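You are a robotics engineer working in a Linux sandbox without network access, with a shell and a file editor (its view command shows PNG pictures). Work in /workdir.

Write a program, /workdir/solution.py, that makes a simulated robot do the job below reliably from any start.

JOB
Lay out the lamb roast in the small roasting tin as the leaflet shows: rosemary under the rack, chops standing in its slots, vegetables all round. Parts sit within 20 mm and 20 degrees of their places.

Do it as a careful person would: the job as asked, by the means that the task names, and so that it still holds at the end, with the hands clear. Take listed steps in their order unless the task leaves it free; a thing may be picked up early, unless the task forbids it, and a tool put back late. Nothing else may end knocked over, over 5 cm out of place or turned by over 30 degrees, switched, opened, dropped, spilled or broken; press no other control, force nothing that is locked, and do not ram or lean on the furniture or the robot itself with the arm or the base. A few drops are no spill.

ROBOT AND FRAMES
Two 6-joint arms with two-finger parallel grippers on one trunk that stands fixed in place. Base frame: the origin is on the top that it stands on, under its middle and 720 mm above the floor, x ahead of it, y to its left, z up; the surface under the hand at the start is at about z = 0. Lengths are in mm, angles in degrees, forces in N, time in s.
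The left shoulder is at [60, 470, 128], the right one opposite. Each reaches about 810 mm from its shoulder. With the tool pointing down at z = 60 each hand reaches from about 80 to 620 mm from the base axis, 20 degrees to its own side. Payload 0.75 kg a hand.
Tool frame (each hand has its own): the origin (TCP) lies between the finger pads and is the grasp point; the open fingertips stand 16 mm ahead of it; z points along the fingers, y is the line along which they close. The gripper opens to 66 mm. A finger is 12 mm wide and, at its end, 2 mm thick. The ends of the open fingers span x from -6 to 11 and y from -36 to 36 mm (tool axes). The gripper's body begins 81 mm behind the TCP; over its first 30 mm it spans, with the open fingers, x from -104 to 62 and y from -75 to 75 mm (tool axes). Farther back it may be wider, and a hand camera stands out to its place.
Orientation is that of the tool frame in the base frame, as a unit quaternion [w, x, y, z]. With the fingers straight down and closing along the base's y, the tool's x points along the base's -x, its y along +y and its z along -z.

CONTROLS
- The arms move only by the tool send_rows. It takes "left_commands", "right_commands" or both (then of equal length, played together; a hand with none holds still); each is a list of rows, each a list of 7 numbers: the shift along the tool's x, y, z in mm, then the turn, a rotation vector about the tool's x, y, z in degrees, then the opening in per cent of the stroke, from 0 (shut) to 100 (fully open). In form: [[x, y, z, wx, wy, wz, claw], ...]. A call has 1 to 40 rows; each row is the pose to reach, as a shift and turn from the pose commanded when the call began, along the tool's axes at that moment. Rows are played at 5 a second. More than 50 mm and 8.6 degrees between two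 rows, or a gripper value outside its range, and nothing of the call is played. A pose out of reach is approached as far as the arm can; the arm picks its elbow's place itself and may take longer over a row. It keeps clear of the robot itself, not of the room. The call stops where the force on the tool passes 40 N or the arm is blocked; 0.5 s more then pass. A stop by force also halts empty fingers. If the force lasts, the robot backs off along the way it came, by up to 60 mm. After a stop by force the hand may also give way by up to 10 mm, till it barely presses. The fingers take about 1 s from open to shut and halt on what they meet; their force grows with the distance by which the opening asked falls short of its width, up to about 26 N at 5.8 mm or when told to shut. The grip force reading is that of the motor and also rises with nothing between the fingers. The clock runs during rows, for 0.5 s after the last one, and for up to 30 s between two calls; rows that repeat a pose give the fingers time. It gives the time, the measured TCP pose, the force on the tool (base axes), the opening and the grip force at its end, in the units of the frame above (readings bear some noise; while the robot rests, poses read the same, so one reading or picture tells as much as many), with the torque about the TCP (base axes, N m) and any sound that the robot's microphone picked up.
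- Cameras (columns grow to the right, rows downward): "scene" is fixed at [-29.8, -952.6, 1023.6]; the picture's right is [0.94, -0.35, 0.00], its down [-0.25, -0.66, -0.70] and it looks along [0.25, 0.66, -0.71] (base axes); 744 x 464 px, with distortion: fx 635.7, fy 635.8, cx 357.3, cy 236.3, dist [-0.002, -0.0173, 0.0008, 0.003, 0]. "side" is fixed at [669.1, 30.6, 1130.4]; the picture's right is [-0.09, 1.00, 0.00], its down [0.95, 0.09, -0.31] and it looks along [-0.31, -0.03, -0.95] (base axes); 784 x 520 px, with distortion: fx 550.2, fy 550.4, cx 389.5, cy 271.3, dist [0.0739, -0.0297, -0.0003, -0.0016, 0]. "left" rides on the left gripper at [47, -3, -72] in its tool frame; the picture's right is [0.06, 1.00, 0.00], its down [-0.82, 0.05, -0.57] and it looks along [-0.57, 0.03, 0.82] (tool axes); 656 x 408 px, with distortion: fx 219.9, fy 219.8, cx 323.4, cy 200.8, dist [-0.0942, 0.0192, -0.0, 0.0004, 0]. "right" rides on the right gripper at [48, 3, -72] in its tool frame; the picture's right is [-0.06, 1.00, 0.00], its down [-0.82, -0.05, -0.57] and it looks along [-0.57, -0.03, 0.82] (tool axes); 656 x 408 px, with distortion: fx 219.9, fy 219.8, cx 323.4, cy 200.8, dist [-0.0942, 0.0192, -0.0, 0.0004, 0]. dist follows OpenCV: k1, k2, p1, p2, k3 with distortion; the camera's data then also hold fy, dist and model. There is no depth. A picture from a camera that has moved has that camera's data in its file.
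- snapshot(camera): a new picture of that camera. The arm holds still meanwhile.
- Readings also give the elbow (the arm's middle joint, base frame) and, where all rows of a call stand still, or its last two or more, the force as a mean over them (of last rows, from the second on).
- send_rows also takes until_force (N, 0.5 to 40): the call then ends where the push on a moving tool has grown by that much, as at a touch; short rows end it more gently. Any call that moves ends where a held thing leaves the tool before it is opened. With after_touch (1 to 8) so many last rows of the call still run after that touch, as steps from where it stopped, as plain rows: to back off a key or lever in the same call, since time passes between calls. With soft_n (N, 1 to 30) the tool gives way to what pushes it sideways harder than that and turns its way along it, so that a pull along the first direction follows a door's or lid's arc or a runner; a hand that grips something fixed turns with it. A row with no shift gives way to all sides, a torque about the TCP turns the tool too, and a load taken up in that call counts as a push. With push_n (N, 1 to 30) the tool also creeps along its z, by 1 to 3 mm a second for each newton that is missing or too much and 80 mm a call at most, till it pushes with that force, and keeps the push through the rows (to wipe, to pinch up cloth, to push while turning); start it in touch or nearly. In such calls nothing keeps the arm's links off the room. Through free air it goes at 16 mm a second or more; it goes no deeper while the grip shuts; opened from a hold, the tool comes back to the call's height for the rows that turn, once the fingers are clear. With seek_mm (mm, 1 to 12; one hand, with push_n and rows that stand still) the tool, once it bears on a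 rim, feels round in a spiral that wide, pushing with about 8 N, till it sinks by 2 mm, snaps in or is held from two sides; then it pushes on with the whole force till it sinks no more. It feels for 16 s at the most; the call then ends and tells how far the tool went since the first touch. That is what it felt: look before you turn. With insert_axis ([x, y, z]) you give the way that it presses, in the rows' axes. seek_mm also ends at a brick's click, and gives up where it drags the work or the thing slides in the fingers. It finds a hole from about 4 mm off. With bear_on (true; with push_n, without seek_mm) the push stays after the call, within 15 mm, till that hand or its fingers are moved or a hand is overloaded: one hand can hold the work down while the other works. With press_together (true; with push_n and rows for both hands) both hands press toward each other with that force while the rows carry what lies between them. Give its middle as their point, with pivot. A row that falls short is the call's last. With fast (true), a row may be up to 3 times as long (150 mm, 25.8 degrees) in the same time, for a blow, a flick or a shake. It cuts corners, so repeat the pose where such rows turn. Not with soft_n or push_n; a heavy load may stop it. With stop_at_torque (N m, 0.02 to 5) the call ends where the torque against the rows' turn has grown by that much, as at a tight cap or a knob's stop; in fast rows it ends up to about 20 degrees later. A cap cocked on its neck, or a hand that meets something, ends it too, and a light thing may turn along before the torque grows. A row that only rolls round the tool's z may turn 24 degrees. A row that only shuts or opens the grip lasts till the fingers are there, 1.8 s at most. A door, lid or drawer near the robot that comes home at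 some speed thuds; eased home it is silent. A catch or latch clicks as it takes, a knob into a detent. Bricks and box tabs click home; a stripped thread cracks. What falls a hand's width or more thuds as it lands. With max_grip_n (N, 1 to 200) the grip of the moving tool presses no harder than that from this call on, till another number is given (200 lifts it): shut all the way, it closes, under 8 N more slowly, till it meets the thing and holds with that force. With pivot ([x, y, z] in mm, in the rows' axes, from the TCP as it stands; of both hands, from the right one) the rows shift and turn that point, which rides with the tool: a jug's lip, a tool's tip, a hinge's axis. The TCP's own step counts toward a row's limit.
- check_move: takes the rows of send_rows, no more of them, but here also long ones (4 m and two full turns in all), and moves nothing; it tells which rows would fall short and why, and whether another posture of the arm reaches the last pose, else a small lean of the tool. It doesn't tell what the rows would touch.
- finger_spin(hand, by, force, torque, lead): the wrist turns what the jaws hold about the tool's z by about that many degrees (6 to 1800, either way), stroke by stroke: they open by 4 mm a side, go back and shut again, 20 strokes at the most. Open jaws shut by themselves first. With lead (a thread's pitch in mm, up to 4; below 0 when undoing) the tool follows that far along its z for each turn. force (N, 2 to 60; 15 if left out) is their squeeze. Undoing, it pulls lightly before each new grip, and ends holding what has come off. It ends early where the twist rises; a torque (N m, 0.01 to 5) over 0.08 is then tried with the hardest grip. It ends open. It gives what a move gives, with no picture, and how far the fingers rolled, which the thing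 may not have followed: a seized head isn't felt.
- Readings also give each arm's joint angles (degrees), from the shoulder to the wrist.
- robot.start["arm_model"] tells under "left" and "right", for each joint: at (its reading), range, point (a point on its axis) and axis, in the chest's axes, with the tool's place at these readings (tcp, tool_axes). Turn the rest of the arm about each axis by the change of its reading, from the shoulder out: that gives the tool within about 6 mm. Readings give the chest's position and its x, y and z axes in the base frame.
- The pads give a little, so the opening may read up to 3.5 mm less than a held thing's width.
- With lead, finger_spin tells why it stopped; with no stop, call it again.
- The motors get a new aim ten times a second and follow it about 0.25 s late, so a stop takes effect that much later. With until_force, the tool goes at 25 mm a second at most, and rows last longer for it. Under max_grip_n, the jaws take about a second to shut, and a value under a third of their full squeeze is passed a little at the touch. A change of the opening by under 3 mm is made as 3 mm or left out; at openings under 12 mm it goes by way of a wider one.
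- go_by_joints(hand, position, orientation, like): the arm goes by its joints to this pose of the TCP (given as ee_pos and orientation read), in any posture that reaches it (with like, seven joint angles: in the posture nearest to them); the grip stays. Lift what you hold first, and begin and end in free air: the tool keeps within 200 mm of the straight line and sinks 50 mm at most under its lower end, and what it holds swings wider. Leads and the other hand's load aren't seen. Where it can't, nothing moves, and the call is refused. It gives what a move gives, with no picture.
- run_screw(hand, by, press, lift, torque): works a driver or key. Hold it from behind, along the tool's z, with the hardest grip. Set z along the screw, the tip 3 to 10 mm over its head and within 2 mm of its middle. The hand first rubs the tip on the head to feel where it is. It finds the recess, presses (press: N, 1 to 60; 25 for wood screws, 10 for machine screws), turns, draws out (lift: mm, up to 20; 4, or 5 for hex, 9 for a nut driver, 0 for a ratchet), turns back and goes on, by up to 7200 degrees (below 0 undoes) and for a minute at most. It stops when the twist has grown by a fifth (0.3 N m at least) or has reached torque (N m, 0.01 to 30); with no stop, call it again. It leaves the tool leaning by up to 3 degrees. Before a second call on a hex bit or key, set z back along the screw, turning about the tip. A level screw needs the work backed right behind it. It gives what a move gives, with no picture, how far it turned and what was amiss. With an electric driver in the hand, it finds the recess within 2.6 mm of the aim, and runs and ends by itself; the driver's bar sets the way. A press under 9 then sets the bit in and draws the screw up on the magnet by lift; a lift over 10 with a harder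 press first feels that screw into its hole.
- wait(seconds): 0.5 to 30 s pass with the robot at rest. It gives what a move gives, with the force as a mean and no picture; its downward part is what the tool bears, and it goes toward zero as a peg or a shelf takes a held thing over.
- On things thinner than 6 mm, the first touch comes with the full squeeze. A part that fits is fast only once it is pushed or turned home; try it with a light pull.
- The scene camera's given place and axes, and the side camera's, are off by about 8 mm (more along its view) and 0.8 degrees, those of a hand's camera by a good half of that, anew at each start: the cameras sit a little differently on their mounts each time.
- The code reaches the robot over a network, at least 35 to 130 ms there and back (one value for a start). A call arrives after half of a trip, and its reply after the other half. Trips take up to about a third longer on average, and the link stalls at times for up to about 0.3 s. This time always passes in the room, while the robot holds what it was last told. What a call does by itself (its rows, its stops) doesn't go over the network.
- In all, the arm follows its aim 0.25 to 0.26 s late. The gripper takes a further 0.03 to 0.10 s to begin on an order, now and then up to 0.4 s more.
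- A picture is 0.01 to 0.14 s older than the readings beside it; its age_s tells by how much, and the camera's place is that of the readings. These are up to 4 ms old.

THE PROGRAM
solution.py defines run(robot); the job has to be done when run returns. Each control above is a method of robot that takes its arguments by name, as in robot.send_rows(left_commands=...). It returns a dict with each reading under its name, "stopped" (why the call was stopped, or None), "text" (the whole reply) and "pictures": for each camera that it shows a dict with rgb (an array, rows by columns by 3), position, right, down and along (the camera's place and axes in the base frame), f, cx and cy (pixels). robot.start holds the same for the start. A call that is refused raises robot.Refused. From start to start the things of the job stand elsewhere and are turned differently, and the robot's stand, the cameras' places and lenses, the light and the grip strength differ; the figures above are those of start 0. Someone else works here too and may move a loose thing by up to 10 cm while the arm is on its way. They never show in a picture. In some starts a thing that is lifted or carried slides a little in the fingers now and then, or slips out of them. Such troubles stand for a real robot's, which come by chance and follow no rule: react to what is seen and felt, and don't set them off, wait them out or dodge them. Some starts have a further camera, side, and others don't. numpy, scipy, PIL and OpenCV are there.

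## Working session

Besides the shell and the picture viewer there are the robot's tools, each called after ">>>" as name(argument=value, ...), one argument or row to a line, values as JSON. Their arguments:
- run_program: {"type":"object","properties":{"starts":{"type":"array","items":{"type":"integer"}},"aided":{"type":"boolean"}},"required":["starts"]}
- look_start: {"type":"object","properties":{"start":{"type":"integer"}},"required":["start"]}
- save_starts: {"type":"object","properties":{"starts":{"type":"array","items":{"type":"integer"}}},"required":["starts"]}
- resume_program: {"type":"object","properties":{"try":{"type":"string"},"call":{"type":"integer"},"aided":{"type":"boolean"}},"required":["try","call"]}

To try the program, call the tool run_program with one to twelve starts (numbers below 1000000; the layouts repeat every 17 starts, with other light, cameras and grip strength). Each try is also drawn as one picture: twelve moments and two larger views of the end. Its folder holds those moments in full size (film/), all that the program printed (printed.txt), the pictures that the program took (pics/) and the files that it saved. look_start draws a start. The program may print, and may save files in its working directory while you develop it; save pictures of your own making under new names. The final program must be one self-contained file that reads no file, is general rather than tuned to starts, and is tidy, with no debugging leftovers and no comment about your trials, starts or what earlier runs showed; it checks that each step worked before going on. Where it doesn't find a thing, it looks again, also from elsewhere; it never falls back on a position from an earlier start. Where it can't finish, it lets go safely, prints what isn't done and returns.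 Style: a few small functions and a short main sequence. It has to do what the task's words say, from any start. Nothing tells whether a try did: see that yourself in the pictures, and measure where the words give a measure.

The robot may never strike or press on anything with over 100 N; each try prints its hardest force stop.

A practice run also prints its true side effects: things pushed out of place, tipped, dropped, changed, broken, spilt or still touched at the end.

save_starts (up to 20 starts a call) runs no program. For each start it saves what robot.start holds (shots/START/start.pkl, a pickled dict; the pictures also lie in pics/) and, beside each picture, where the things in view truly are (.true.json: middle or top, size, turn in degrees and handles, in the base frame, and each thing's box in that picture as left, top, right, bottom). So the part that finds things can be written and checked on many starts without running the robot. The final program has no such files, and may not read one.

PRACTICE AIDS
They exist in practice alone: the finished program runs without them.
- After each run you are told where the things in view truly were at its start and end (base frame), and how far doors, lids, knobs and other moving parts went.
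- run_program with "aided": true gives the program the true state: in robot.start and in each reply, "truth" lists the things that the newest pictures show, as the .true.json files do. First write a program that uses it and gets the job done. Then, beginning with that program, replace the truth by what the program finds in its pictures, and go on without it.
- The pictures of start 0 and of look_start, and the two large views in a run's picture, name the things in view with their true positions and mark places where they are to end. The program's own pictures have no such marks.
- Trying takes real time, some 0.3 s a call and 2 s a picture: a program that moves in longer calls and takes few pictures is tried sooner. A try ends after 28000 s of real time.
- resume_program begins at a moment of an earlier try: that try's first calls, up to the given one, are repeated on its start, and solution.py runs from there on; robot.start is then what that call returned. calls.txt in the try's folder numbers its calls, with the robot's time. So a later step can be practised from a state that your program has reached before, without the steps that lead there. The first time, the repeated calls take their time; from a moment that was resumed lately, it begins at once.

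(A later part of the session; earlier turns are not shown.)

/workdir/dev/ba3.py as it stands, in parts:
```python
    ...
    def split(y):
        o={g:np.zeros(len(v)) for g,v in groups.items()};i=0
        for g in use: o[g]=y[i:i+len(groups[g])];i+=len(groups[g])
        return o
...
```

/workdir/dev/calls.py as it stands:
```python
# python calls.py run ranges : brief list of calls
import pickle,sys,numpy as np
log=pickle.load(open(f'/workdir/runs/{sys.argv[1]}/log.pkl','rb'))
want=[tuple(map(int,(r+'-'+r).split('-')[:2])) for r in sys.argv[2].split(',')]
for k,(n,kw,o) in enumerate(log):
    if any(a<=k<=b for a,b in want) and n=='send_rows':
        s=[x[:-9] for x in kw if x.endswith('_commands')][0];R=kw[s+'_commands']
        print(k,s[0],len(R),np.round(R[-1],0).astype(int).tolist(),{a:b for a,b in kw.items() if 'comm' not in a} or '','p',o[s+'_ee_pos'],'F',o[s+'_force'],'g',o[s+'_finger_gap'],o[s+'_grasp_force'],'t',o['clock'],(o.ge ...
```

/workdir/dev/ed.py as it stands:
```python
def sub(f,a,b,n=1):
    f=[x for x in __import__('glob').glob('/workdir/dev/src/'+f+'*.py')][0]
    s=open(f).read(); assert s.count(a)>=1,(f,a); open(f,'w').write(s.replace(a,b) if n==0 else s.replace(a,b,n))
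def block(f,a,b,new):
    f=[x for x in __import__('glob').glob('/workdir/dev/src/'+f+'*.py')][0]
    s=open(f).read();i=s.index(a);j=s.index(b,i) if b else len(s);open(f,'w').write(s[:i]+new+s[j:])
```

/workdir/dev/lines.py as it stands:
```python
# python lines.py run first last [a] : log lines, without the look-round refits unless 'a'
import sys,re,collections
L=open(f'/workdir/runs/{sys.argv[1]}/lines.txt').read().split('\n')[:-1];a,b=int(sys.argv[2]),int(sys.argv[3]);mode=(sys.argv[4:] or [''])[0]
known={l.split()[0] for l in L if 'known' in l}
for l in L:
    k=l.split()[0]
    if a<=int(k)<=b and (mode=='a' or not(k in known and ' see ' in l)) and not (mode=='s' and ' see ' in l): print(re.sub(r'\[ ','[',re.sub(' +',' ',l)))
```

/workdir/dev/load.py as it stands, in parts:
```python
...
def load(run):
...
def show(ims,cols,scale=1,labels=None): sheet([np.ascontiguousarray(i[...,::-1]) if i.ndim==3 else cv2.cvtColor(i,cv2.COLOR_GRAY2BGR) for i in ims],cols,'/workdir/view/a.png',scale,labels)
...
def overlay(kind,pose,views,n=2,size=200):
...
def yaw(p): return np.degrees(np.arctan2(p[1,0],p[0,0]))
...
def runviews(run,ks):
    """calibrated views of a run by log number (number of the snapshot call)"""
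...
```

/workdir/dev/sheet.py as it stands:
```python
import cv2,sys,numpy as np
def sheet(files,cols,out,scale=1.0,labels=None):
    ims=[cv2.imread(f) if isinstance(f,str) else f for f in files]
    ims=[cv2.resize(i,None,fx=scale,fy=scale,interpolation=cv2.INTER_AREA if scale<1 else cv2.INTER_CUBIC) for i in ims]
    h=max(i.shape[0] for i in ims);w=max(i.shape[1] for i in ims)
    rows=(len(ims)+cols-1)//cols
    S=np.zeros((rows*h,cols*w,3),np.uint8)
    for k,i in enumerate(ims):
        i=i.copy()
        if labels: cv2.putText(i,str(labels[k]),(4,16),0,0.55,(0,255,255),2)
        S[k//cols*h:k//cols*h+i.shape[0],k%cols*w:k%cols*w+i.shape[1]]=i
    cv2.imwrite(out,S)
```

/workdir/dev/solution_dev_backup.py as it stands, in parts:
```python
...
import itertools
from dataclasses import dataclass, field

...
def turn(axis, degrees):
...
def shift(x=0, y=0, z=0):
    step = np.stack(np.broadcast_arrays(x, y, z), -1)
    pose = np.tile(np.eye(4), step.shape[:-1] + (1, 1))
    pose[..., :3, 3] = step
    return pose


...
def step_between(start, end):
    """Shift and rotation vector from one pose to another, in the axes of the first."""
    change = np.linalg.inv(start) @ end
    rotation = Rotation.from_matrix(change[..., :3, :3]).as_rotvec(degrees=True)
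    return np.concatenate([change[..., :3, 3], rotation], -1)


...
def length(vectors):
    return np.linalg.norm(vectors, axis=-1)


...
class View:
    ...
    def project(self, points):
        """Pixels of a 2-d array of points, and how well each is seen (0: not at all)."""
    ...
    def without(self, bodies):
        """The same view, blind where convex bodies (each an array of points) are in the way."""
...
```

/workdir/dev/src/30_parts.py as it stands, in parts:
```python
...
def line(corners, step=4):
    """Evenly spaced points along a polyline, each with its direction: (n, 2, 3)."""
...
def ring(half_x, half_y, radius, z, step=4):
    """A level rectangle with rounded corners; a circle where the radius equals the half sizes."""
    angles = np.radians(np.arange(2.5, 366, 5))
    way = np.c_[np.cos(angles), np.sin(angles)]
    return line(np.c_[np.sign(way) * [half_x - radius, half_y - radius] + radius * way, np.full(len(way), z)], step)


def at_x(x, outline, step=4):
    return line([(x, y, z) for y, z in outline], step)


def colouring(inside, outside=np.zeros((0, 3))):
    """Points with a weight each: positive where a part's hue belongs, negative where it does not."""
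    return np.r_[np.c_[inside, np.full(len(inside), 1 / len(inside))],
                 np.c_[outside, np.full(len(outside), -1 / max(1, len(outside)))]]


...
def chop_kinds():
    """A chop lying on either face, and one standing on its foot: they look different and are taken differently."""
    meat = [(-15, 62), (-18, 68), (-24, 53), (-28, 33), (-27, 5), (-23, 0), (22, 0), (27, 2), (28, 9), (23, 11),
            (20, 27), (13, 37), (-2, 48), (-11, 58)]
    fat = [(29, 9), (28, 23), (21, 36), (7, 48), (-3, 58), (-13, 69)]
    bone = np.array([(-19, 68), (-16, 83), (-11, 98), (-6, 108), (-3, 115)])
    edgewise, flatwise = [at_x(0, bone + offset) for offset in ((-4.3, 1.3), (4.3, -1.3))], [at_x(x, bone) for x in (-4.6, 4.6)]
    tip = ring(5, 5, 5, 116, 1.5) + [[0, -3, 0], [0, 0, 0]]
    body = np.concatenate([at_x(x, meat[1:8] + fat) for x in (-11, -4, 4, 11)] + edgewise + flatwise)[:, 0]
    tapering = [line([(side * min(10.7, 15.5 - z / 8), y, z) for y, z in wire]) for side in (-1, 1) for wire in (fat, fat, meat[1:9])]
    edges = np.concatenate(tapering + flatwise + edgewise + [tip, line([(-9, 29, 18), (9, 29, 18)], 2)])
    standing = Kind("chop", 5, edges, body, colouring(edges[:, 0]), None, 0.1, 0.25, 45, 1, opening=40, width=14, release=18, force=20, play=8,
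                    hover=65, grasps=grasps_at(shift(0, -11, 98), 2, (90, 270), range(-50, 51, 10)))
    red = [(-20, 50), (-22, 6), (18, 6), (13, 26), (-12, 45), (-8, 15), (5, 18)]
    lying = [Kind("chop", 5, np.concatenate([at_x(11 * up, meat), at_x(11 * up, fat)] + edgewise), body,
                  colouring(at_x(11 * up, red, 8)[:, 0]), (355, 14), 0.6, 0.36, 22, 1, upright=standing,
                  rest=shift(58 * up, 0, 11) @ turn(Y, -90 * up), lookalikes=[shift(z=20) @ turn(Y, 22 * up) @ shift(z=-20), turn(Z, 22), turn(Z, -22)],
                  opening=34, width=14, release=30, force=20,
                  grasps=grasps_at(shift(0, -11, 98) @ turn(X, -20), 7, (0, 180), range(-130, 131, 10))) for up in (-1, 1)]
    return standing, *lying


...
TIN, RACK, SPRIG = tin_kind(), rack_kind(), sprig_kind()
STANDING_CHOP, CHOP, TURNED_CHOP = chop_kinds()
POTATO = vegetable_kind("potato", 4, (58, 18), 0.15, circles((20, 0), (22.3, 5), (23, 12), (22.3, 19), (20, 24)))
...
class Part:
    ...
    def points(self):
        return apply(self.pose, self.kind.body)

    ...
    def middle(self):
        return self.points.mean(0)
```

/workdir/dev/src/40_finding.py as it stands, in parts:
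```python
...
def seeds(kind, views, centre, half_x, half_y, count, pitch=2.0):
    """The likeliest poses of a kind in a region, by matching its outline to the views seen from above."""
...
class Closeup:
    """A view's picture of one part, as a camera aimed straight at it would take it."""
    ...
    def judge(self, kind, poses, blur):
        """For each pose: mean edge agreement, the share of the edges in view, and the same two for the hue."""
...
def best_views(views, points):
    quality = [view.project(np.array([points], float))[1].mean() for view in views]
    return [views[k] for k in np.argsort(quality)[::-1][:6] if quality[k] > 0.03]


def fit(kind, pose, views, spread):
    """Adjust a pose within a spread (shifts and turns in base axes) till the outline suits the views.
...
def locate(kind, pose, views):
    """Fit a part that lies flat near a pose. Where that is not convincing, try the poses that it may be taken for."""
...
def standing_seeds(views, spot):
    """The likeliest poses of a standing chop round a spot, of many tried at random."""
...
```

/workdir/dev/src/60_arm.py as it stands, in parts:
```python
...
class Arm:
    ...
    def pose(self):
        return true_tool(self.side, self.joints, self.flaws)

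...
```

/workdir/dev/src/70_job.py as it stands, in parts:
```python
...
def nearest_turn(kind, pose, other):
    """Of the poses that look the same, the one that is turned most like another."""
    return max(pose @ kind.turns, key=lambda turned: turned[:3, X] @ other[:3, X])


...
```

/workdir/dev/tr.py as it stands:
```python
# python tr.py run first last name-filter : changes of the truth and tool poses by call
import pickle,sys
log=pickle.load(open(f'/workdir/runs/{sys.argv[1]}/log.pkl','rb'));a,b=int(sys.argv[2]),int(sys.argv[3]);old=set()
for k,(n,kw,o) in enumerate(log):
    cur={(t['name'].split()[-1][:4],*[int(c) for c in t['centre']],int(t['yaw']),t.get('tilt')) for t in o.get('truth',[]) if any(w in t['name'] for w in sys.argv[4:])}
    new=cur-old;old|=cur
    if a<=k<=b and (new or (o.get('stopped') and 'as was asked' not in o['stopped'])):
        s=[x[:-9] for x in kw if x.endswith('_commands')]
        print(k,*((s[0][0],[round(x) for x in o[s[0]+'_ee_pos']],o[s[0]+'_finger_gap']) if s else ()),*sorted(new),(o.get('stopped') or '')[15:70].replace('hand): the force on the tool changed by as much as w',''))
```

```bash
cd /workdir/dev; python lines.py 017_start66 715 800 a | grep -vE "see (pot|tom|pep|oni)" | cut -c1-120 | head -44; echo; python lines.py 017_start59 880 890 a | grep -E "chop|rack|tin"; echo;  python lines.py 017_start58 0 1100 s | cut -c1-110 | grep -E "SETB|known|->" | head -60
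```

```text
719 down 6.2 [1.2 0.4 -5.2] [0.2 0.1 0.1]
721 SETBACK the tin is not where it was
732 see tin 0.67 [-2.3 1.1 -2.4 0.1] at [341.5 -87.2 -1.6]
732 see chop 0.19 [0.6 -0.9 1.1 1.6] at [338.3 -87.9 25.5]
732 see chop 0.20 [1.2 -0. 0. 3.9] at [336.3 -27.9 23.4]
732 see chop 0.18 [-1.2 -1.9 0. -4.5] at [335.6 -120. 25.2]
732 see chop 0.21 [-0.2 -0.3 -1.3 0. ] at [336.1 -56.7 23.9]
732 see chop 0.25 [0.7 0.1 -2.5 6.6] at [340.3 -152.8 23.6]
732 see rack 0.23 [-1.9 0.3 -0.4 0.1] at [337.3 -89.9 -0.9]
732 known ti ch ch ch ch pe pe on on to to to to po po po po sp ra sp ch
732 chop left 177.3 [471.4 460.3 20.1] -> [458.7 420.4 11. ] lean 24 20
734 see chop 0.00 [-4.2 -5. -3.6 0.3] at [515.1 458.5 15.1]
734 SETBACK the chop is not where it was
745 see chop 0.00 [-4.7 -6.7 -2.2 0.3] at [513.8 460.4 15. ]
745 known ti ch ch ch ch pe pe on on to to to to po po po po sp ra sp ch
745 chop right 2.3 [322.1 -2.4 70. ] -> [337.3 -120.9 23.6] lean 10 10
748 see chop 0.08 [0.8 3.5 0.4 -0.7] at [330.2 -3.8 30.2]
748 SETBACK the chop is not where it was
759 see tin 0.62 [0.3 0. -0.2 0. ] at [341.5 -87.5 -1.8]
759 see chop 0.21 [-0.2 1. -0.8 0.3] at [339.3 -87.7 24.7]
759 see chop 0.26 [1. -0.3 0.1 1.2] at [336. -28.9 23.5]
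759 see chop 0.23 [0.4 0.3 -0.1 2.1] at [336.4 -57.1 23.9]
759 see chop 0.26 [0. 0.6 -2.2 1.2] at [340.9 -152.8 21.4]
759 see rack 0.21 [-0.2 0.3 -0.6 0.1] at [337. -90.1 -1.5]
759 see chop 0.19 [3.8 -5.7 -0.3 2.7] at [320.7 -6.1 29.5]
759 known ti ch ch ch ch pe pe on on to to to to po po po po sp ra sp ch
759 chop left 11.4 [488. 506.1 11.1] -> [429.4 367.2 11. ] lean 4 20
761 see chop 0.08 [0.7 11.2 3.4 -1.9] at [504.9 471.1 20.8]
761 SETBACK the chop is not where it was
772 see tin 0.62 [3.1 -0.5 0.7 0.2] at [341. -90.6 -1.1]
772 see chop 0.19 [1.4 5.5 6.7 -0.8] at [499.2 474.4 21.1]
772 known ti ch ch ch ch pe pe on on to to to to po po po po sp ra sp ch
772 chop right 0.5 [448.9 -8.8 42.4] -> [337. -121.1 23. ] lean 20 20
775 see chop 0.08 [5.4 -3.4 0. -16.5] at [454.2 -7.3 2.2]
775 SETBACK the chop is not where it was
786 see tin 0.67 [-3.4 0.3 -0.9 -0.1] at [341.3 -87.2 -2. ]
786 see chop 0.17 [-0. 0.4 -0.9 -2.2] at [339.7 -87.7 23.7]
786 see chop 0.22 [-2. -3.5 -0.1 -4.7] at [332.4 -27. 23.4]
786 see chop 0.21 [-0.2 0.1 -0.7 -2.5] at [336.5 -56.9 23.2]
786 see chop 0.27 [0.1 0.3 -0.7 -0.1] at [341.2 -152.9 20.7]
786 see rack 0.19 [0.9 0. -0.3 -0.7] at [337. -89.2 -1.8]
786 see chop 0.10 [8.7 -2.1 0.1 -1.7] at [457.5 -5.8 2.3]
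786 known ti ch ch ch pe pe on on to to to to po po po po sp ra sp ch ch
786 chop left 4.1 [518.6 519.3 60.5] -> [160. 20. 0.] lean 0 0

889 see tin 0.68 [0.2 0.6 -0.5 -0. ] at [387. -82.8 -2.3]
889 see chop 0.28 [-2.3 0.2 -0.5 -3.6] at [387.9 -82.8 22. ]
889 see chop 0.28 [0.2 -1.3 -1.1 2.8] at [328.9 -77.4 23.3]
889 see chop 0.18 [-3.5 0.4 0.5 11.2] at [416.3 -84.7 23.6]
889 see chop 0.15 [-1.8 -0.4 -1.9 0.9] at [449.4 -85.2 22.8]
889 see chop 0.28 [-1.3 -0.4 -2.1 -9.9] at [355.3 -82. 22.2]
889 see rack 0.24 [-1.2 -1. 0.7 0.2] at [390.1 -82.4 1.5]

50 sprig left 0.9 [398.4 133.6 14.5] -> [338. -132.7 2.5] lean 20 20
84 sprig right 13.1 [534.1 -225.6 6.6] -> [367.9 -130.3 2.5] lean 20 20
118 rack left 4.6 [601.4 178.1 31.4] -> [140. -100. 0.] lean 15 15
147 rack right 0.0 [140. -100. 33.] -> [352. -131.6 2.5] lean 0 0
152 SETBACK the rack is not where it was
163 known ti ch ch ch ch ch pe pe on on to to to to po po po po sp sp ra
163 rack right 0.2 [107.7 -24.2 31.7] -> [352.3 -131.5 2.7] lean 10 10
195 chop right 7.1 [328.6 155.7 19.9] -> [130. -310. 0.] lean 30 62
221 chop right 0.0 [126. -307.7 40.2] -> [357.5 -192.8 27.3] lean 0 0
257 SETBACK the chop did not get down to its place
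267 known ti ch ch ch ch ch pe pe on on to to to to po po po po sp sp ra
267 chop right 0.0 [131.3 -301. 39.9] -> [360.6 -193.1 26.6] lean 0 0
303 SETBACK the chop did not get down to its place
313 known ti ch ch ch ch ch pe pe on on to to to to po po po po sp sp ra
313 chop right 0.5 [135.4 -298.9 40. ] -> [356.9 -194.1 26.5] lean 20 20
328 SETBACK the fingers did not close on the chop
338 known ti ch ch ch ch pe pe on on to to to to po po po po sp sp ra ch
338 chop right 0.5 [133.8 -312. 44.3] -> [356.6 -194.7 27.3] lean 20 20
370 chop right 7.3 [251. 153.3 20. ] -> [140. 10. 0.] lean 30 62
397 chop right 0.3 [143.2 13.4 40.2] -> [354.2 -163.3 28. ] lean 0 0
429 chop left 7.3 [347.1 274.6 20.9] -> [170. 80. 0.] lean 30 62
459 chop right 0.2 [166.3 82.7 40.2] -> [351.9 -131.2 26.6] lean 10 10
492 chop left 11.1 [433.2 276.2 21.5] -> [163.3 337.6 11. ] lean 0 0
521 chop left 7.0 [163.3 297.2 11. ] -> [190. 80. 0.] lean 40 53
549 chop right 0.2 [187.6 84. 40.2] -> [349.3 -98.4 26.1] lean 10 10
582 chop left 11.0 [257. 269.3 20.4] -> [90. 132. 11.] lean 0 0
611 chop right 7.0 [114.4 99.7 11. ] -> [160. 30. 0.] lean 40 53
640 chop right 0.2 [160.7 34.6 40.2] -> [346.6 -66.7 26.8] lean 0 0
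672 potato right 0.3 [505.6 -459.7 25.8] -> [263.1 -16. 2.9] lean 5 5
701 potato right 0.2 [328. -534.1 27.3] -> [422.7 -3.6 2.9] lean 10 10
732 potato right 0.7 [542.4 -54.4 13.4] -> [282.1 -259.3 2.9] lean 15 15
763 SETBACK the tin is not where it was
774 known ti ch ch ch pe pe on on to to to to po po po po sp sp ra ch ch
774 chop left 13.4 [485.6 407.7 11.4] -> [150. 20. 0.] lean 59 22
776 SETBACK the chop is not where it was
787 known ti ch ch ch pe pe on on to to to to po po po po sp sp ra ch
834 known ti ch ch ch pe pe on on to to to to po po po po sp sp ra ch
881 known ti ch ch ch pe pe on on to to to to po po po po sp sp ra ch
881 potato right 0.7 [544.3 -51.4 12.5] -> [282.1 -259.6 2.4] lean 15 15
910 potato right 0.8 [197.6 -359.4 20.5] -> [441.6 -246.8 2.4] lean 5 25
939 tomato right 0.1 [505. -552.1 26.1] -> [267.4 -77.2 2.4] lean 5 5
968 SETBACK the tomato did not get down to its place
980 known ti ch ch ch pe pe on on to to to po po po po sp sp ra ch ch to
980 chop left 12.1 [511.3 413.5 24.2] -> [560.4 319.4 11. ] lean 4 10
982 SETBACK the chop is not where it was
993 known ti ch ch ch pe pe on on to to to po po po po sp sp ra ch to ch
993 chop right 0.7 [202. 8.8 54.5] -> [349.8 -101. 25.3] lean 10 10
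996 SETBACK the chop is not where it was
1007 known ti ch ch ch pe pe on on to to to po po po po sp sp ra ch to ch
1007 chop left 5.9 [457.3 442.8 26.8] -> [150. 140. 0.] lean 31 28
1009 SETBACK the chop is not where it was
1020 known ti ch ch ch pe pe on on to to to po po po po sp sp ra ch to ch
1020 chop right 0.7 [199.5 7.5 49.6] -> [349.7 -98.9 26.8] lean 10 10
1023 SETBACK the chop is not where it was
1034 known ti ch ch ch pe pe on on to to to po po po po sp sp ra ch to ch
1034 chop right 6.4 [356.2 -200. 58.3] -> [356.5 -191.9 27.6] lean 40 40
1074 SETBACK the chop did not get down to its place
1084 known ti ch ch ch pe pe on on to to to po po po po sp sp ra ch to ch
1084 chop left 6.3 [457. 443.8 30.3] -> [110. 90. 0.] lean 37 22
1087 SETBACK the chop is not where it was
```

```bash
cd /workdir/dev; python lines.py 017_start58 163 370 | cut -c1-120; python tr.py 017_start58 232 252 chop rack | cut -c1-150
```

```text
163 known ti ch ch ch ch ch pe pe on on to to to to po po po po sp sp ra
163 rack right 0.2 [107.7 -24.2 31.7] -> [352.3 -131.5 2.7] lean 10 10
166 see rack 0.30 [-0.6 3.5 0.1 -0.7] at [104.2 -25.1 -1.2]
168 see rack 0.34 [0.3 0.3 -0.1 0.1] at [103.9 -24.8 -1.2]
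176 down 3.8 [-0.5 0. 0.4] [0. 0.1 -0.2]
177 gap 34.7 19.4
180 see tin 0.57 [1.3 0.3 0.4 -1.2] at [352.7 -132.8 0.6]
181 gap 34.7
191 down 14.7 [0.3 0.9 -0.6] [-0.5 -0.1 -0. ]
195 see tin 0.73 [-0.5 -0.3 -0.1 -0.2] at [352. -131. 0.1]
195 see rack 0.27 [0.5 -2. 0.1 -1.6] at [354.3 -130.9 2.8]
195 chop right 7.1 [328.6 155.7 19.9] -> [130. -310. 0.] lean 30 62
197 see chop 0.60 [-1.9 -0.1 -1.2 0. ] at [334. 197. 21.8]
199 see chop 0.59 [-1.8 -0.4 1.5 -0. ] at [333.6 195.5 23.6]
207 down 4.8 [-0.6 0.5 1.6] [-0.1 0. -0.1]
208 gap 9.4 19.3
211 gap 9.4
219 down 15.3 [0.5 -0.9 4.6] [-0.2 0.1 0.3]
221 chop right 0.0 [126. -307.7 40.2] -> [357.5 -192.8 27.3] lean 0 0
223 see chop 0.22 [-2.5 -4.2 0.1 3.9] at [127.6 -305.8 0.1]
225 see chop 0.19 [-0.3 -0.5 1.1 3.4] at [127.4 -305.3 1.1]
233 down 3.9 [-0.6 -0.7 0.6] [-0.1 -0.1 0. ]
234 gap 8.8 18.5
237 see rack 0.24 [1.3 1.9 -0.3 1.3] at [352.3 -129.7 2.5]
239 see rack 0.22 [-2.3 -3.7 0.3 0.4] at [356.1 -131.6 2.8]
239 gap 8.8
243 down 14.0 [0.6 3.7 31.2] [0.7 1. -0.3]
246 gap 8.8
255 down 11.4 [-0.2 0.5 -1.1] [0. 0. 0.2]
257 SETBACK the chop did not get down to its place
267 known ti ch ch ch ch ch pe pe on on to to to to po po po po sp sp ra
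267 chop right 0.0 [131.3 -301. 39.9] -> [360.6 -193.1 26.6] lean 0 0
269 see chop 0.23 [-0.3 -1.2 -0.4 -5.6] at [134.4 -302.6 -0.7]
271 see chop 0.21 [-0.8 0.3 0.9 3. ] at [135.1 -302.1 0.3]
279 down 4.2 [0.2 0.4 1.4] [0.2 0.1 -0. ]
280 gap 8.8 20.7
283 see rack 0.32 [0. 0.1 0.2 0.1] at [355.5 -131.2 2.3]
285 see rack 0.33 [0. 3.1 -0.1 -0.3] at [352.4 -131.4 2.2]
285 gap 8.8
289 down 12.0 [-0.3 2.9 32.3] [-0.8 -0.8 -0.4]
292 gap 8.8
301 down 9.6 [-0. -0. -0.6] [-0.2 0. 0.1]
303 SETBACK the chop did not get down to its place
313 known ti ch ch ch ch ch pe pe on on to to to to po po po po sp sp ra
313 chop right 0.5 [135.4 -298.9 40. ] -> [356.9 -194.1 26.5] lean 20 20
315 see chop 0.21 [-2.1 2.2 -0. -5.3] at [141.6 -302.4 -0.2]
317 see chop 0.19 [-0.6 -2.5 2.4 3.1] at [140.6 -300. 2.3]
325 down 3.6 [-0.3 0.2 1. ] [-0.1 -0.1 0. ]
326 gap 0.0 0.2
328 SETBACK the fingers did not close on the chop
338 known ti ch ch ch ch pe pe on on to to to to po po po po sp sp ra ch
338 chop right 0.5 [133.8 -312. 44.3] -> [356.6 -194.7 27.3] lean 20 20
340 see chop 0.40 [-0. -0.5 -0.8 1.7] at [135.3 -315.9 3.3]
342 see chop 0.38 [-0.4 -0.2 -0.4 1.2] at [135.6 -315.5 2.9]
350 down 3.2 [-0.3 0.6 0.8] [0.3 -0.1 -0. ]
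351 gap 8.8 18.5
354 see rack 0.35 [1.1 -3.6 -0.3 0.6] at [355.2 -131.5 2.5]
356 see rack 0.35 [-0.6 3.5 1. -0.7] at [351.8 -132.4 3.5]
356 gap 8.8
366 down 8.4 [1. 0.6 -2.5] [-0.3 -0.6 0.3]
370 see tin 0.80 [-0. -0.5 -0.2 -0.1] at [351.9 -131.5 0.2]
370 see chop 0.31 [0.1 0.9 -0.7 1.8] at [357.4 -194.2 27.2]
370 chop right 7.3 [251. 153.3 20. ] -> [140. 10. 0.] lean 30 62
233 r [113, -300, 98] 8.8 ('chop', 132, -314, 60, -129, 4) 
234 r [112, -301, 158] 8.8 ('chop', 131, -316, 119, -129, 5) 
235 r [342, -192, 251] 8.8 ('chop', 363, -198, 212, -102, 4) 
237 r [345, -187, 197] 8.8 ('chop', 366, -193, 158, -102, 4) 
239 r [346, -192, 178] 8.8 ('chop', 367, -197, 139, -100, 4) 
240 r [347, -191, 171] 8.8 ('chop', 368, -196, 132, -100, 4) 
241 r [348, -192, 160] 8.8 ('chop', 369, -198, 122, -100, 5) 
242 r [348, -188, 158] 9.2 ('chop', 369, -195, 120, -101, 7) 
243 r [348, -192, 206] 8.8 ('chop', 369, -199, 168, -102, 7) 
244 r [114, -297, 222] 8.8 ('chop', 134, -312, 185, -129, 4) 
245 r [112, -301, 165] 8.8 ('chop', 131, -317, 128, -130, 5) 
246 r [113, -298, 153] 8.8 ('chop', 132, -314, 115, -130, 5) 
247 r [113, -299, 143] 8.8 ('chop', 131, -315, 105, -130, 6) 
248 r [113, -299, 133] 8.8 ('chop', 131, -315, 96, -130, 5) 
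249 r [112, -299, 126] 8.8 ('chop', 131, -314, 88, -130, 5) 
250 r [113, -300, 116] 8.8 ('chop', 131, -315, 78, -130, 5) 
251 r [114, -299, 109] 8.8 ('chop', 132, -314, 71, -130, 5) 
252 r [113, -299, 104] 8.8 ('chop', 132, -315, 66, -129, 5) 
```

```bash
cd /workdir/dev; cat > cases.py <<'E'
# collects views of standing chops with their true poses (in the calibrated frame) -> cases.pkl
exec(open('load.py').read())
def true_chop(t,off):
    P=shift(t['centre'][0]+off[0],t['centre'][1]+off[1],t['centre'][2]-59+off[2])@turn(Z,t['yaw'])
    return P
if __name__=='__main__':
  C=[]
  for run in sys.argv[1:]:
    V,log,S=runviews(run,None);L=[l.split() for l in open(f'/workdir/runs/{run}/lines.txt')]
    tin=[p for n,p,b in S['first'] if n=='tin'][0];t0=log[0][2]['truth'][0];off=np.r_[tin[:2,3]-t0['centre'][:2],0]
    for i,l in enumerate(L):
        if l[1]=='chop' and ' '.join(l).split(']')[0].split()[-1].startswith(('40.','39.','41.','44.')) and i+2<len(L) and L[i+2][1]=='see':
            ks=[int(L[i+j][0])-1 for j in (1,2)];m=np.array(' '.join(l).split('[')[1].split(']')[0].split(),float)
            T=[t for t in V[ks[1]].truth if t['name']=='lamb chop' and t['tilt']<10 and length(np.array(t['centre'][:2])-m[:2])<30]
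            if T: C.append(dict(run=run,ks=ks,views=[V[k] for k in ks],pose=true_chop(T[0],off),logged=[L[i+j][3] for j in (1,2)]))
  pickle.dump(C,open('cases.pkl','wb'));print(len(C))
  out=[]
  for c in C[::3]:
    for v in c['views']: out+=overlay(STANDING_CHOP,c['pose'],[v],1,250)
  show(out[:24],6,1)
E
python cases.py 017_start51 017_start55 017_start58 017_start59 017_start61 017_start66
```

```text
33
```

View /workdir/view/a.png

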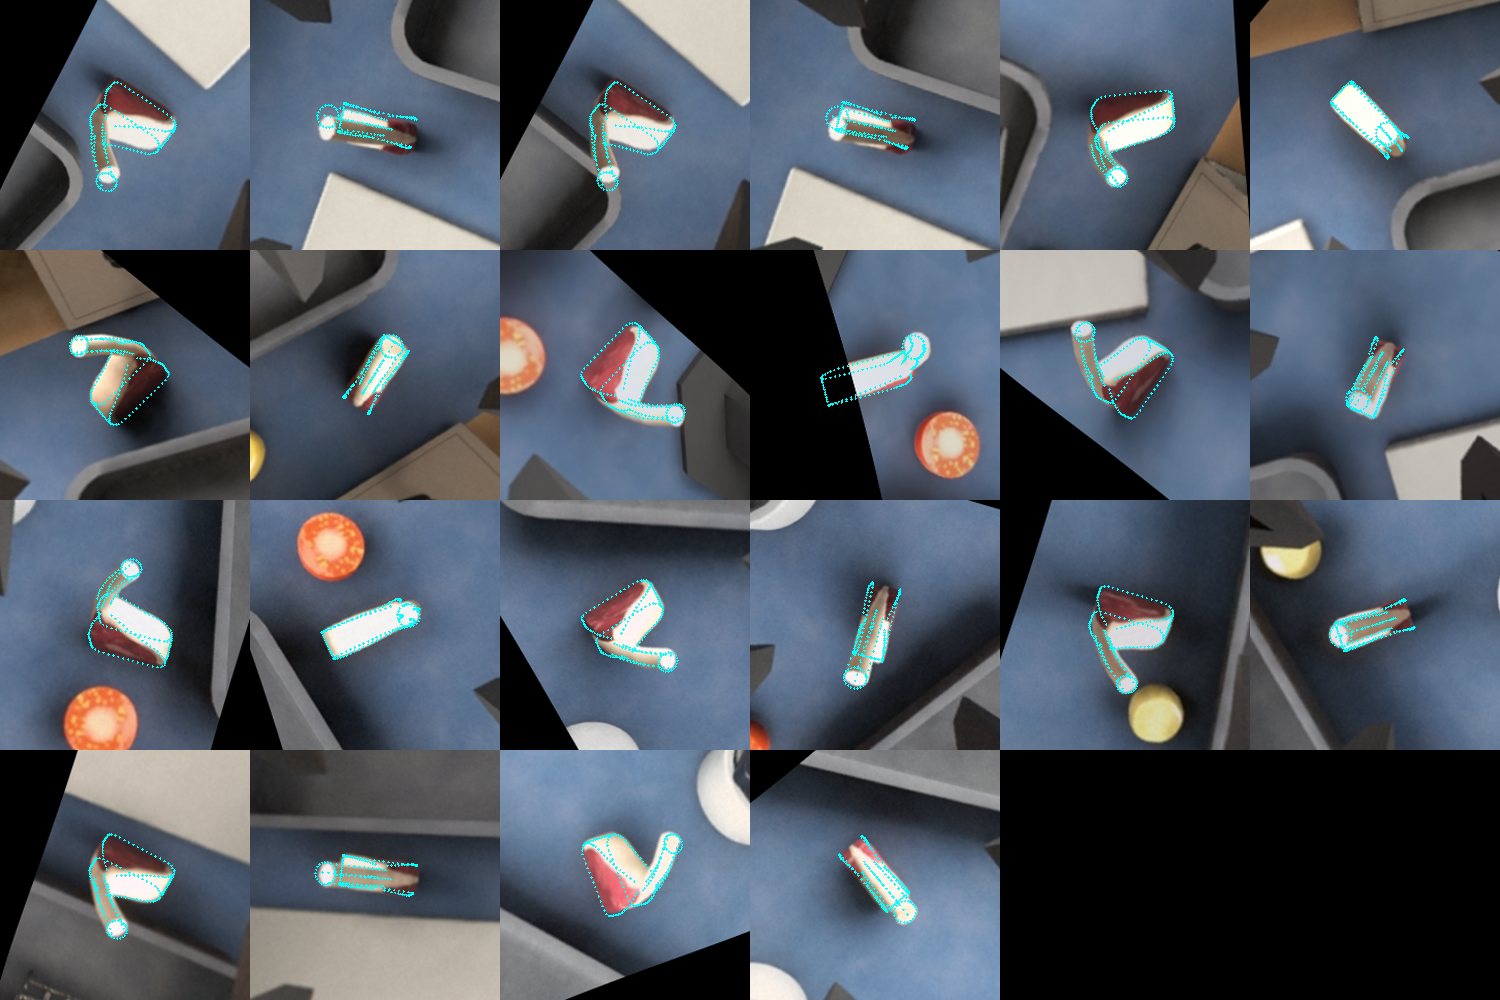

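```bash
cd /workdir/dev; cat > t_sc.py <<'E'
exec(open('load.py').read())
import dataclasses
C=pickle.load(open('cases.pkl','rb'));rng=np.random.default_rng(1)
meat = [(-15, 62), (-18, 68), (-24, 53), (-28, 33), (-27, 5), (-23, 0), (22, 0), (27, 2), (28, 9), (23, 11),(20, 27), (13, 37), (-2, 48), (-11, 58)]
fat = [(29, 9), (28, 23), (21, 36), (7, 48), (-3, 58), (-13, 69)]
bone = np.array([(-19, 68), (-16, 83), (-11, 98), (-6, 108), (-3, 115)])
edgewise, flatwise = [at_x(0, bone + offset) for offset in ((-4.3, 1.3), (4.3, -1.3))], [at_x(x, bone) for x in (-4.6, 4.6)]
tip = ring(5, 5, 5, 116, 1.5) + [[0, -3, 0], [0, 0, 0]]
tap=lambda w:[line([(side * min(10.7, 15.5 - z / 8), y, z) for y, z in w]) for side in (-1,1)]
red = at_x(0,[(-20, 45), (-22, 6), (18, 6), (13, 24), (-12, 40), (-8, 15), (5, 18)],8)[:,0]
S=STANDING_CHOP;R=dataclasses.replace
KS={'old':S,'red':R(S,coloured=colouring(red),hue=(355,18),share=.3)}
for name in sys.argv[1].split(','):
  K=KS[name];rows=[]
  for c in C:
    ref=fit(K,c['pose'],c['views'],(2,2,1.2,0,0,3));r=[ref.belief,fit(K,ref.pose,c['views'][:1],(1,1,1,0,0,1)).belief,*step_between(c['pose'],ref.pose)[[0,1,2,5]]]
    for sp in ((3,3,1.2,0,0,8),(8,8,1.2,0,0,16)):
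        ok=0;bad=[0]
        for i in range(3):
            a=rng.uniform(0,6.3);P=ref.pose@shift(10*np.cos(a),10*np.sin(a))@turn(Z,rng.uniform(-22,22));f=fit(K,P,c['views'][:1],sp);d=step_between(ref.pose,f.pose)
            good=length(d[:2])<3.5 and abs(d[5])<6;ok+=good
            if not good: bad.append(f.belief)
        r+=[ok/3,max(bad)]
    rows.append(r)
  rows=np.array(rows);print(name,'mean',rows.mean(0),'\n min',rows.min(0),'\n max',rows.max(0),'\n sd',rows.std(0))
E
python t_sc.py old > c1.txt 2>&1 & python t_sc.py red > c2.txt 2>&1; wait; cat c1.txt c2.txt
```

```text
old mean [ 0.38  0.41 -0.59 -0.58  0.62  0.48  1.    0.    1.    0.  ] 
 min [ 0.32  0.33 -4.23 -2.97 -1.76 -1.95  1.    0.    1.    0.  ] 
 max [0.45 0.48 2.2  0.75 2.45 3.8  1.   0.   1.   0.  ] 
 sd [0.03 0.03 1.43 0.96 0.94 1.3  0.   0.   0.   0.  ]
red mean [ 0.36  0.39 -0.59 -0.63  0.56  0.51  0.99  0.01  1.    0.  ] 
 min [ 0.    0.   -4.15 -3.08 -2.05 -1.86  0.67  0.    1.    0.  ] 
 max [0.45 0.48 2.23 0.72 2.39 3.89 1.   0.39 1.   0.  ] 
 sd [0.07 0.08 1.42 0.97 0.98 1.26 0.06 0.07 0.   0.  ]
```

```bash
cd /workdir/dev; python tr.py 017_start58 205 234 chop | cut -c1-130; python calls.py 017_start58 216-220 | cut -c1-150; cat > t.py <<'E'
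exec(open('load.py').read())
C=pickle.load(open('cases.pkl','rb'))
for c in C:
    if c['run'].endswith('58') and c['ks'][0]<330:
        print(c['ks'],c['pose'][:3,3],yaw(c['pose']),c['logged']);out=[]
        for v in c['views']: out+=overlay(STANDING_CHOP,c['pose'],[v],1,400)
        show(out,2,1);break
E
python t.py
```

```text
207 r [322, 98, 34] 9.4 ('chop', 332, 141, 23, 175, 90) 
208 r [320, 94, 71] 9.4 ('chop', 330, 135, 51, -100, 79) 
209 r [139, -319, 203] 9.4 ('chop', 150, -328, 159, -121, 5) 
210 r [141, -308, 154] 9.4 ('chop', 146, -326, 112, -121, 8) 
211 r [138, -305, 144] 9.4 ('chop', 143, -324, 102, -121, 9) 
212 r [135, -304, 136] 9.4 ('chop', 140, -322, 94, -121, 8) 
213 r [133, -303, 127] 9.4 ('chop', 138, -321, 86, -121, 8) 
214 r [130, -302, 120] 9.4 ('chop', 135, -320, 78, -121, 9) 
215 r [127, -299, 112] 9.4 ('chop', 132, -318, 70, -121, 9) 
216 r [126, -300, 105] 9.4 ('chop', 131, -318, 63, -121, 9) 
217 r [124, -297, 102] 9.4 ('chop', 129, -315, 60, -121, 8) 
218 r [123, -298, 101] 9.4 ('chop', 129, -316, 60, -121, 8) 
219 r [123, -298, 101] 30.3 ('chop', 126, -323, 59, -121, 0) 
228 r [113, -298, 126] 40.0 ('chop', 127, -323, 59, -121, 1) 
231 r [114, -298, 104] 40.0 ('chop', 127, -322, 59, -121, 2) 
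233 r [113, -300, 98] 8.8 ('chop', 132, -314, 60, -129, 4) 
234 r [112, -301, 158] 8.8 ('chop', 131, -316, 119, -129, 5) 
216 r 2 [-5, -1, 3, 0, 0, 0, 0]  p [125.5, -299.5, 105.2] F [1.1, 0.7, 1.7] g 9.4 18.7 t 408.5 
217 r 2 [-4, 0, 2, 0, 0, 0, 0]  p [123.9, -297.3, 101.9] F [1.6, 0.9, 5.8] g 9.4 19.2 t 409.5 
218 r 2 [-3, -1, 3, 0, 0, 0, 0]  p [123.0, -298.0, 101.3] F [2.1, 1.0, 15.3] g 9.4 19.4 t 410.4 
219 r 1 [0, 0, 0, 0, 0, 0, 45] {'max_grip_n': 200} p [123.0, -298.0, 101.3] F [0.2, 0.4, -0.1] g 30.3 0.0 t 412.4 
220 r 8 [60, 0, -36, 0, 0, 0, 45]  p [140.4, -311.0, 158.6] F [-0.3, 0.8, -4.5] g 30.3 0.0 t 414.6 
[222, 224] [ 125.   -324.55    0.  ] -121.0 ['0.22', '0.19']
```

View /workdir/view/a.png

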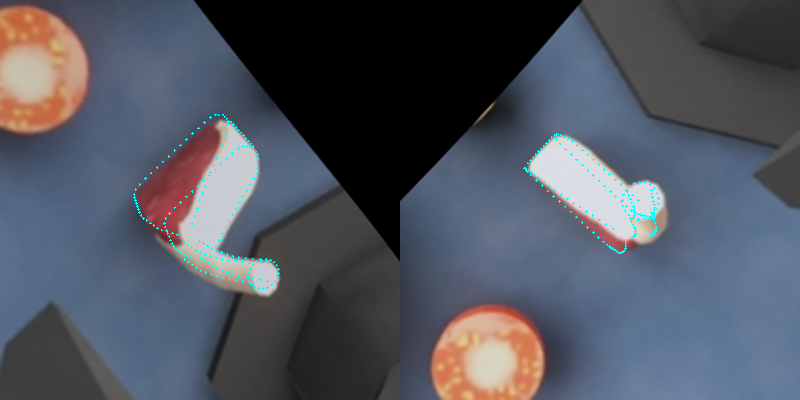

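```bash
cd /workdir/dev; cat > t_rack.py <<'E'
exec(open('load.py').read())
import dataclasses,collections
fat = [(21, 36), (7, 48), (-3, 58), (-13, 69)]
bone = np.array([(-19, 68), (-16, 83), (-11, 98), (-6, 108), (-3, 115)])
edgewise, flatwise = [at_x(0, bone + offset) for offset in ((-4.3, 1.3), (4.3, -1.3))], [at_x(x, bone) for x in (-4.6, 4.6)]
tip = ring(5, 5, 5, 116, 1.5) + [[0, -3, 0], [0, 0, 0]]
tap=lambda w:[line([(side * min(10.7, 15.5 - z / 8), y, z) for y, z in w]) for side in (-1,1)]
S_=STANDING_CHOP;R=dataclasses.replace
def mk(e): e=np.concatenate(e);return R(S_,edges=e,coloured=colouring(e[:,0]))
KS={'all':S_,'bone':mk(edgewise+flatwise+[tip]),'top':mk(edgewise+flatwise+[tip]+tap(fat)*2)}
E=collections.defaultdict(list);B=collections.defaultdict(list)
for run in sys.argv[2:]:
    V,log,S=runviews(run,None);L=[l.split() for l in open(f'/workdir/runs/{run}/lines.txt')]
    tin=[p for n,p,b in S['first'] if n=='tin'][0];t0=log[0][2]['truth'][0];off=np.r_[tin[:2,3]-t0['centre'][:2],0];dy=(yaw(tin)-t0['yaw']+90)%180-90
    def tp(t,h): return shift(*(np.array(t['centre'])+off-[0,0,h]))@turn(Z,t['yaw']+dy)
    groups=[];known=[int(l[0]) for l in L if l[1]=='known'][:3]
    for i,l in enumerate(L):
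        if l[1:3]==['see','chop'] and L[i-1][1:3]==['see','tin'] and L[i-1][0]==l[0] and int(l[0]) not in [int(l[0]) for l in L if l[1]=='known']: groups.append(('after',[int(l[0])-1]))
        if l[1:3]==['see','rack'] and V.get(int(l[0])-1) and V[int(l[0])-1].gap<15: groups.append(('held hi' if L[i-1][1]=='gap' else 'held lo',[int(l[0])-1]))
    for k in known: groups.append(('round',[j for j in V if k-12<j<k]))
    for name,ks in groups:
        vs=[V[k] for k in ks];T={(t['name'],tuple(t['centre'])):t for v in vs for t in v.truth}.values()
        rk=[t for t in T if 'rack' in t['name'] and length(np.array(t['centre'][:2])-t0['centre'][:2])<20]
        if not rk: continue
        RP=tp(rk[0],29);RP=nearest_turn(RACK,RP,tin);chops=[Part(STANDING_CHOP,tp(t,59)) for t in T if t['name']=='lamb chop' and t['tilt']<20 and length(np.array(t['centre'][:2])-t0['centre'][:2])<90]
        if sys.argv[1]=='r':
            f=fit(RACK,RP,[v.without([c.points for c in chops]) for v in vs],(3,3,1.2,0,0,1.5));E[name].append([f.belief,*step_between(RP,f.pose)[[0,1,2,5]]])
        elif not name.startswith('held'):
            for x in (62,31,0,-31,-62):
                P=RP@shift(x,0,22);c=[c for c in chops if length((c.pose-P)[:2,3])<14 and c.pose[2,3]<35]
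                if np.any([v.project(Part(S_,P).points[None])[1]>.1 for v in vs],0).mean()<.9: continue
                for kn,K in KS.items():
                    f=fit(K,P,vs,(3,3,1.2,0,0,8));B[name,kn,bool(c)].append([f.belief,*(step_between(c[0].pose,f.pose)[[0,1,5]] if c else (0,0,0))])
for k,e in E.items(): e=np.array(e);print(k,len(e),'mean',e.mean(0),'sd',e.std(0),'maxabs',np.abs(e).max(0),'min',e[:,0].min().round(2))
for k in sorted(B): e=np.array(B[k]);print(k,len(e),np.percentile(e[:,0],[0,5,50,95,100]),'sd',e[:,1:].std(0),'max',np.abs(e[:,1:]).max(0))
E
R="017_start51 017_start55 017_start58 017_start59 017_start61 017_start66"; python t_rack.py r $R > c1.txt 2>&1 & python t_rack.py c $R > c2.txt 2>&1; wait; cat c1.txt c2.txt
```

```text
held hi 34 mean [ 0.31 -0.55 -1.2  -0.33 -0.01] sd [0.03 1.61 1.77 0.96 0.7 ] maxabs [0.38 3.27 3.67 2.2  1.78] min 0.24
held lo 33 mean [ 0.34 -0.33 -1.37 -0.86 -0.12] sd [0.04 1.48 1.52 0.83 0.65] maxabs [0.4  3.18 3.97 2.8  1.85] min 0.24
after 32 mean [ 0.28 -0.02 -0.59 -0.03 -0.19] sd [0.04 1.65 1.11 0.86 0.46] maxabs [0.35 2.78 2.48 1.83 1.32] min 0.2
round 13 mean [ 0.23 -0.22 -0.97 -0.39 -0.18] sd [0.13 1.5  2.02 0.67 0.41] maxabs [0.41 2.37 5.4  1.5  1.17] min 0.0
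('after', 'all', False) 60 [0.03 0.05 0.12 0.2  0.21] sd [0. 0. 0.] max [0. 0. 0.]
('after', 'all', True) 100 [0.15 0.2  0.27 0.35 0.43] sd [1.85 1.3  3.93] max [ 8.05  5.23 11.41]
('after', 'bone', False) 60 [-0.03  0.02  0.14  0.34  0.38] sd [0. 0. 0.] max [0. 0. 0.]
('after', 'bone', True) 100 [0.21 0.25 0.34 0.46 0.5 ] sd [3.23 2.15 9.41] max [12.42  7.44 23.26]
('after', 'top', False) 60 [0.04 0.04 0.14 0.24 0.3 ] sd [0. 0. 0.] max [0. 0. 0.]
('after', 'top', True) 100 [0.23 0.26 0.34 0.46 0.51] sd [1.56 2.15 3.34] max [ 4.85  7.75 16.48]
('round', 'all', False) 10 [0.02 0.03 0.06 0.09 0.09] sd [0. 0. 0.] max [0. 0. 0.]
('round', 'all', True) 33 [0.15 0.19 0.25 0.39 0.47] sd [1.2  1.85 3.43] max [ 4.26  6.96 12.1 ]
('round', 'bone', False) 10 [0.03 0.04 0.09 0.13 0.14] sd [0. 0. 0.] max [0. 0. 0.]
('round', 'bone', True) 33 [0.24 0.25 0.32 0.41 0.44] sd [2.88 3.62 7.04] max [ 8.84  9.34 16.84]
('round', 'top', False) 10 [0.04 0.04 0.1  0.13 0.14] sd [0. 0. 0.] max [0. 0. 0.]
('round', 'top', True) 33 [0.25 0.29 0.33 0.47 0.51] sd [0.89 2.06 1.62] max [1.99 5.68 4.43]
```

```bash
cd /workdir/dev; cat > e.py <<'E'
from ed import *
sub('30','''    tapering = [line([(side * min(10.7, 15.5 - z / 8), y, z) for y, z in wire]) for side in (-1, 1) for wire in (fat, fat, meat[1:9])]
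    edges = np.concatenate(tapering + flatwise + edgewise + [tip, line([(-9, 29, 18), (9, 29, 18)], 2)])
''','''    foot, strip, back = (np.concatenate([line([(side * min(10.7, 15.5 - z / 8), y, z) for y, z in wire]) for side in (-1, 1)])
                         for wire in (meat[1:9], fat, fat[2:]))
    top = np.concatenate(flatwise + edgewise + [tip])
    edges = np.r_[top, strip, strip, foot, line([(-9, 29, 18), (9, 29, 18)], 2)]
''')
sub('30','''    red = [(-20, 50)''','''    racked = replace(standing, edges=np.r_[top, back, back])
    red = [(-20, 50)''')
sub('30','return standing, *lying','return standing, racked, *lying')
sub('30','STANDING_CHOP, CHOP, TURNED_CHOP =','STANDING_CHOP, RACKED_CHOP, CHOP, TURNED_CHOP =')
sub('10','import dataclass, field','import dataclass, field, replace')
E
python e.py; sed -i "s/^KS=.*/KS={'old':S,'top':RACKED_CHOP}/" t_sc.py; cat > t_ph.py <<'E'
exec(open('load.py').read())
def evidence(part,views):
    k=part.kind;m=part.middle;r=length(k.body-k.body.mean(0)).max()+14;o=[]
    for v in best_views(views,part.points):
        c=Closeup(v,k,m,r);e,s,h,hs=c.judge(k,part.pose[None],.7)[:,0];o.append('w%.1f s%.1f e%.2f h%.1f/%.1f'%(c.weight,s,e/(s+1e-6),h,hs))
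    return ' | '.join(o)
for run,ks in (('017_start66',(732,745,759,772,786)),('017_start58',(774,980,993,1007))):
    V,log,S=runviews(run,None)
    for k in ks:
        vs=[V[j] for j in V if k-12<j<k];T=np.array([t['centre'] for v in V.values() if abs(v.k-k)<200 for t in v.truth if t['name']=='lamb chop'])
        for kind,P in ((CHOP,seeds(CHOP,vs,(345,-70),345,760,8)),(TURNED_CHOP,seeds(TURNED_CHOP,vs,(345,-70),345,760,8)),(STANDING_CHOP,standing_seeds(vs,(400,0))+standing_seeds(vs,(500,450)))):
            for p in P:
                f=locate(kind,p,vs)
                if f.belief>kind.least and length((T-f.middle)[:,:2]).min()>25: print(run[-2:],k,'standing' if kind is STANDING_CHOP else 'lying',f.middle.round(),'%.2f'%f.belief,evidence(f,vs),flush=True)
E
python t_sc.py top > c1.txt 2>&1 & python t_ph.py > c2.txt 2>&1; wait; cat c1.txt; cut -c1-200 c2.txt | head -40
```

```text
top mean [ 0.4   0.4  -0.57 -1.06  0.91  0.74  0.81  0.12  0.86  0.06] 
 min [ 0.34  0.31 -4.39 -4.21 -1.34 -4.51  0.    0.    0.    0.  ] 
 max [0.46 0.49 2.3  0.95 2.78 5.78 1.   0.52 1.   0.4 ] 
 sd [0.03 0.04 1.47 1.06 1.16 2.11 0.32 0.18 0.34 0.13]
66 732 lying [471. 460.  20.] 0.41 w0.3 s1.0 e0.44 h1.0/1.0
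66 732 lying [513. 449.  16.] 0.37 w0.3 s1.0 e0.40 h0.9/1.0
66 732 lying [485. 477.  23.] 0.37 w0.3 s1.0 e0.40 h0.9/1.0
66 732 standing [515. 458.  63.] 0.28 w0.3 s0.9 e0.30 h0.5/0.9
66 732 standing [536. 492.  40.] 0.27 w0.2 s0.9 e0.29 h0.5/0.9
66 732 standing [517. 498.  60.] 0.25 w0.2 s0.8 e0.28 h0.4/0.8
66 759 lying [488. 506.  11.] 0.37 w0.4 s0.9 e0.44 h0.9/1.0 | w0.2 s1.0 e0.29 h0.9/1.0
66 759 lying [483. 498.  -0.] 0.39 w0.4 s1.0 e0.45 h1.0/1.0 | w0.2 s1.0 e0.32 h0.8/1.0
66 759 standing [523. 562.  54.] 0.26 
66 759 standing [515. 524.  63.] 0.26 w0.2 s0.7 e0.29 h0.4/0.7
66 772 standing [458.  -6.  42.] 0.47 w0.4 s1.0 e0.49 h0.6/1.0
66 772 standing [458. -33.  53.] 0.44 w0.4 s1.0 e0.46 h0.6/1.0
66 772 standing [469. -93.  39.] 0.46 w0.3 s0.9 e0.49 h0.6/0.9
66 772 standing [459. -57.  38.] 0.43 w0.3 s1.0 e0.45 h0.6/1.0
66 772 standing [457.  16.  47.] 0.39 w0.4 s1.0 e0.44 h0.6/1.0
66 772 standing [ 470. -117.   33.] 0.46 w0.3 s0.9 e0.50 h0.5/0.9
66 772 standing [449. -76.  37.] 0.33 w0.3 s1.0 e0.35 h0.5/1.0
66 786 standing [ 290. -101.   38.] 0.28 w1.0 s1.0 e0.28 h0.6/1.0 | w0.8 s1.0 e0.22 h0.6/1.0 | w1.0 s0.3 e0.40 h0.2/0.3 | w1.0 s0.4 e0.34 h0.2/0.4
66 786 standing [514. 543.  65.] 0.28 w0.2 s0.7 e0.31 h0.4/0.7
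66 786 standing [518. 457.  62.] 0.27 w0.3 s0.9 e0.29 h0.5/0.9
66 786 standing [540. 510.  37.] 0.26 w0.2 s0.9 e0.29 h0.5/0.9
66 786 standing [516. 491.  64.] 0.27 w0.3 s0.8 e0.29 h0.4/0.8
58 774 lying [486. 408.  11.] 0.39 w0.3 s1.0 e0.41 h0.9/1.0
58 774 lying [509. 416.  21.] 0.36 w0.3 s1.0 e0.39 h0.9/1.0
58 774 lying [499. 464.  32.] 0.39 w0.3 s1.0 e0.42 h1.0/1.0
58 774 lying [516. 402.  13.] 0.36 w0.3 s1.0 e0.39 h1.0/1.0
58 774 lying [507. 416.   7.] 0.38 w0.3 s1.0 e0.41 h1.0/1.0
58 774 standing [404. 535.  65.] 0.26 w0.3 s0.8 e0.29 h0.5/0.8
58 774 standing [522. 525.  64.] 0.26 w0.2 s0.7 e0.29 h0.4/0.7
58 774 standing [408. 570.  56.] 0.25 w0.2 s0.8 e0.28 h0.4/0.8
58 980 lying [511. 413.  24.] 0.38 w0.3 s1.0 e0.40 h0.9/1.0
58 980 lying [509. 472.  28.] 0.42 w0.3 s1.0 e0.44 h1.0/1.0
58 980 lying [503. 418.   7.] 0.39 w0.3 s1.0 e0.41 h1.0/1.0
58 980 lying [535. 461.  28.] 0.41 w0.3 s1.0 e0.44 h1.0/1.0
58 980 lying [518. 417.  24.] 0.39 w0.3 s1.0 e0.41 h0.9/1.0
58 980 standing [407. 550.  66.] 0.31 w0.3 s0.8 e0.34 h0.4/0.8
58 993 standing [470. -76.  52.] 0.33 w0.3 s0.9 e0.35 h0.5/0.9
58 993 standing [464. -58.  62.] 0.31 w0.3 s0.9 e0.32 h0.5/0.9
58 993 standing [460. -13.  62.] 0.31 w0.4 s1.0 e0.33 h0.6/1.0
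58 993 standing [ 488. -113.   41.] 0.36 w0.3 s1.0 e0.39 h0.6/1.0
```

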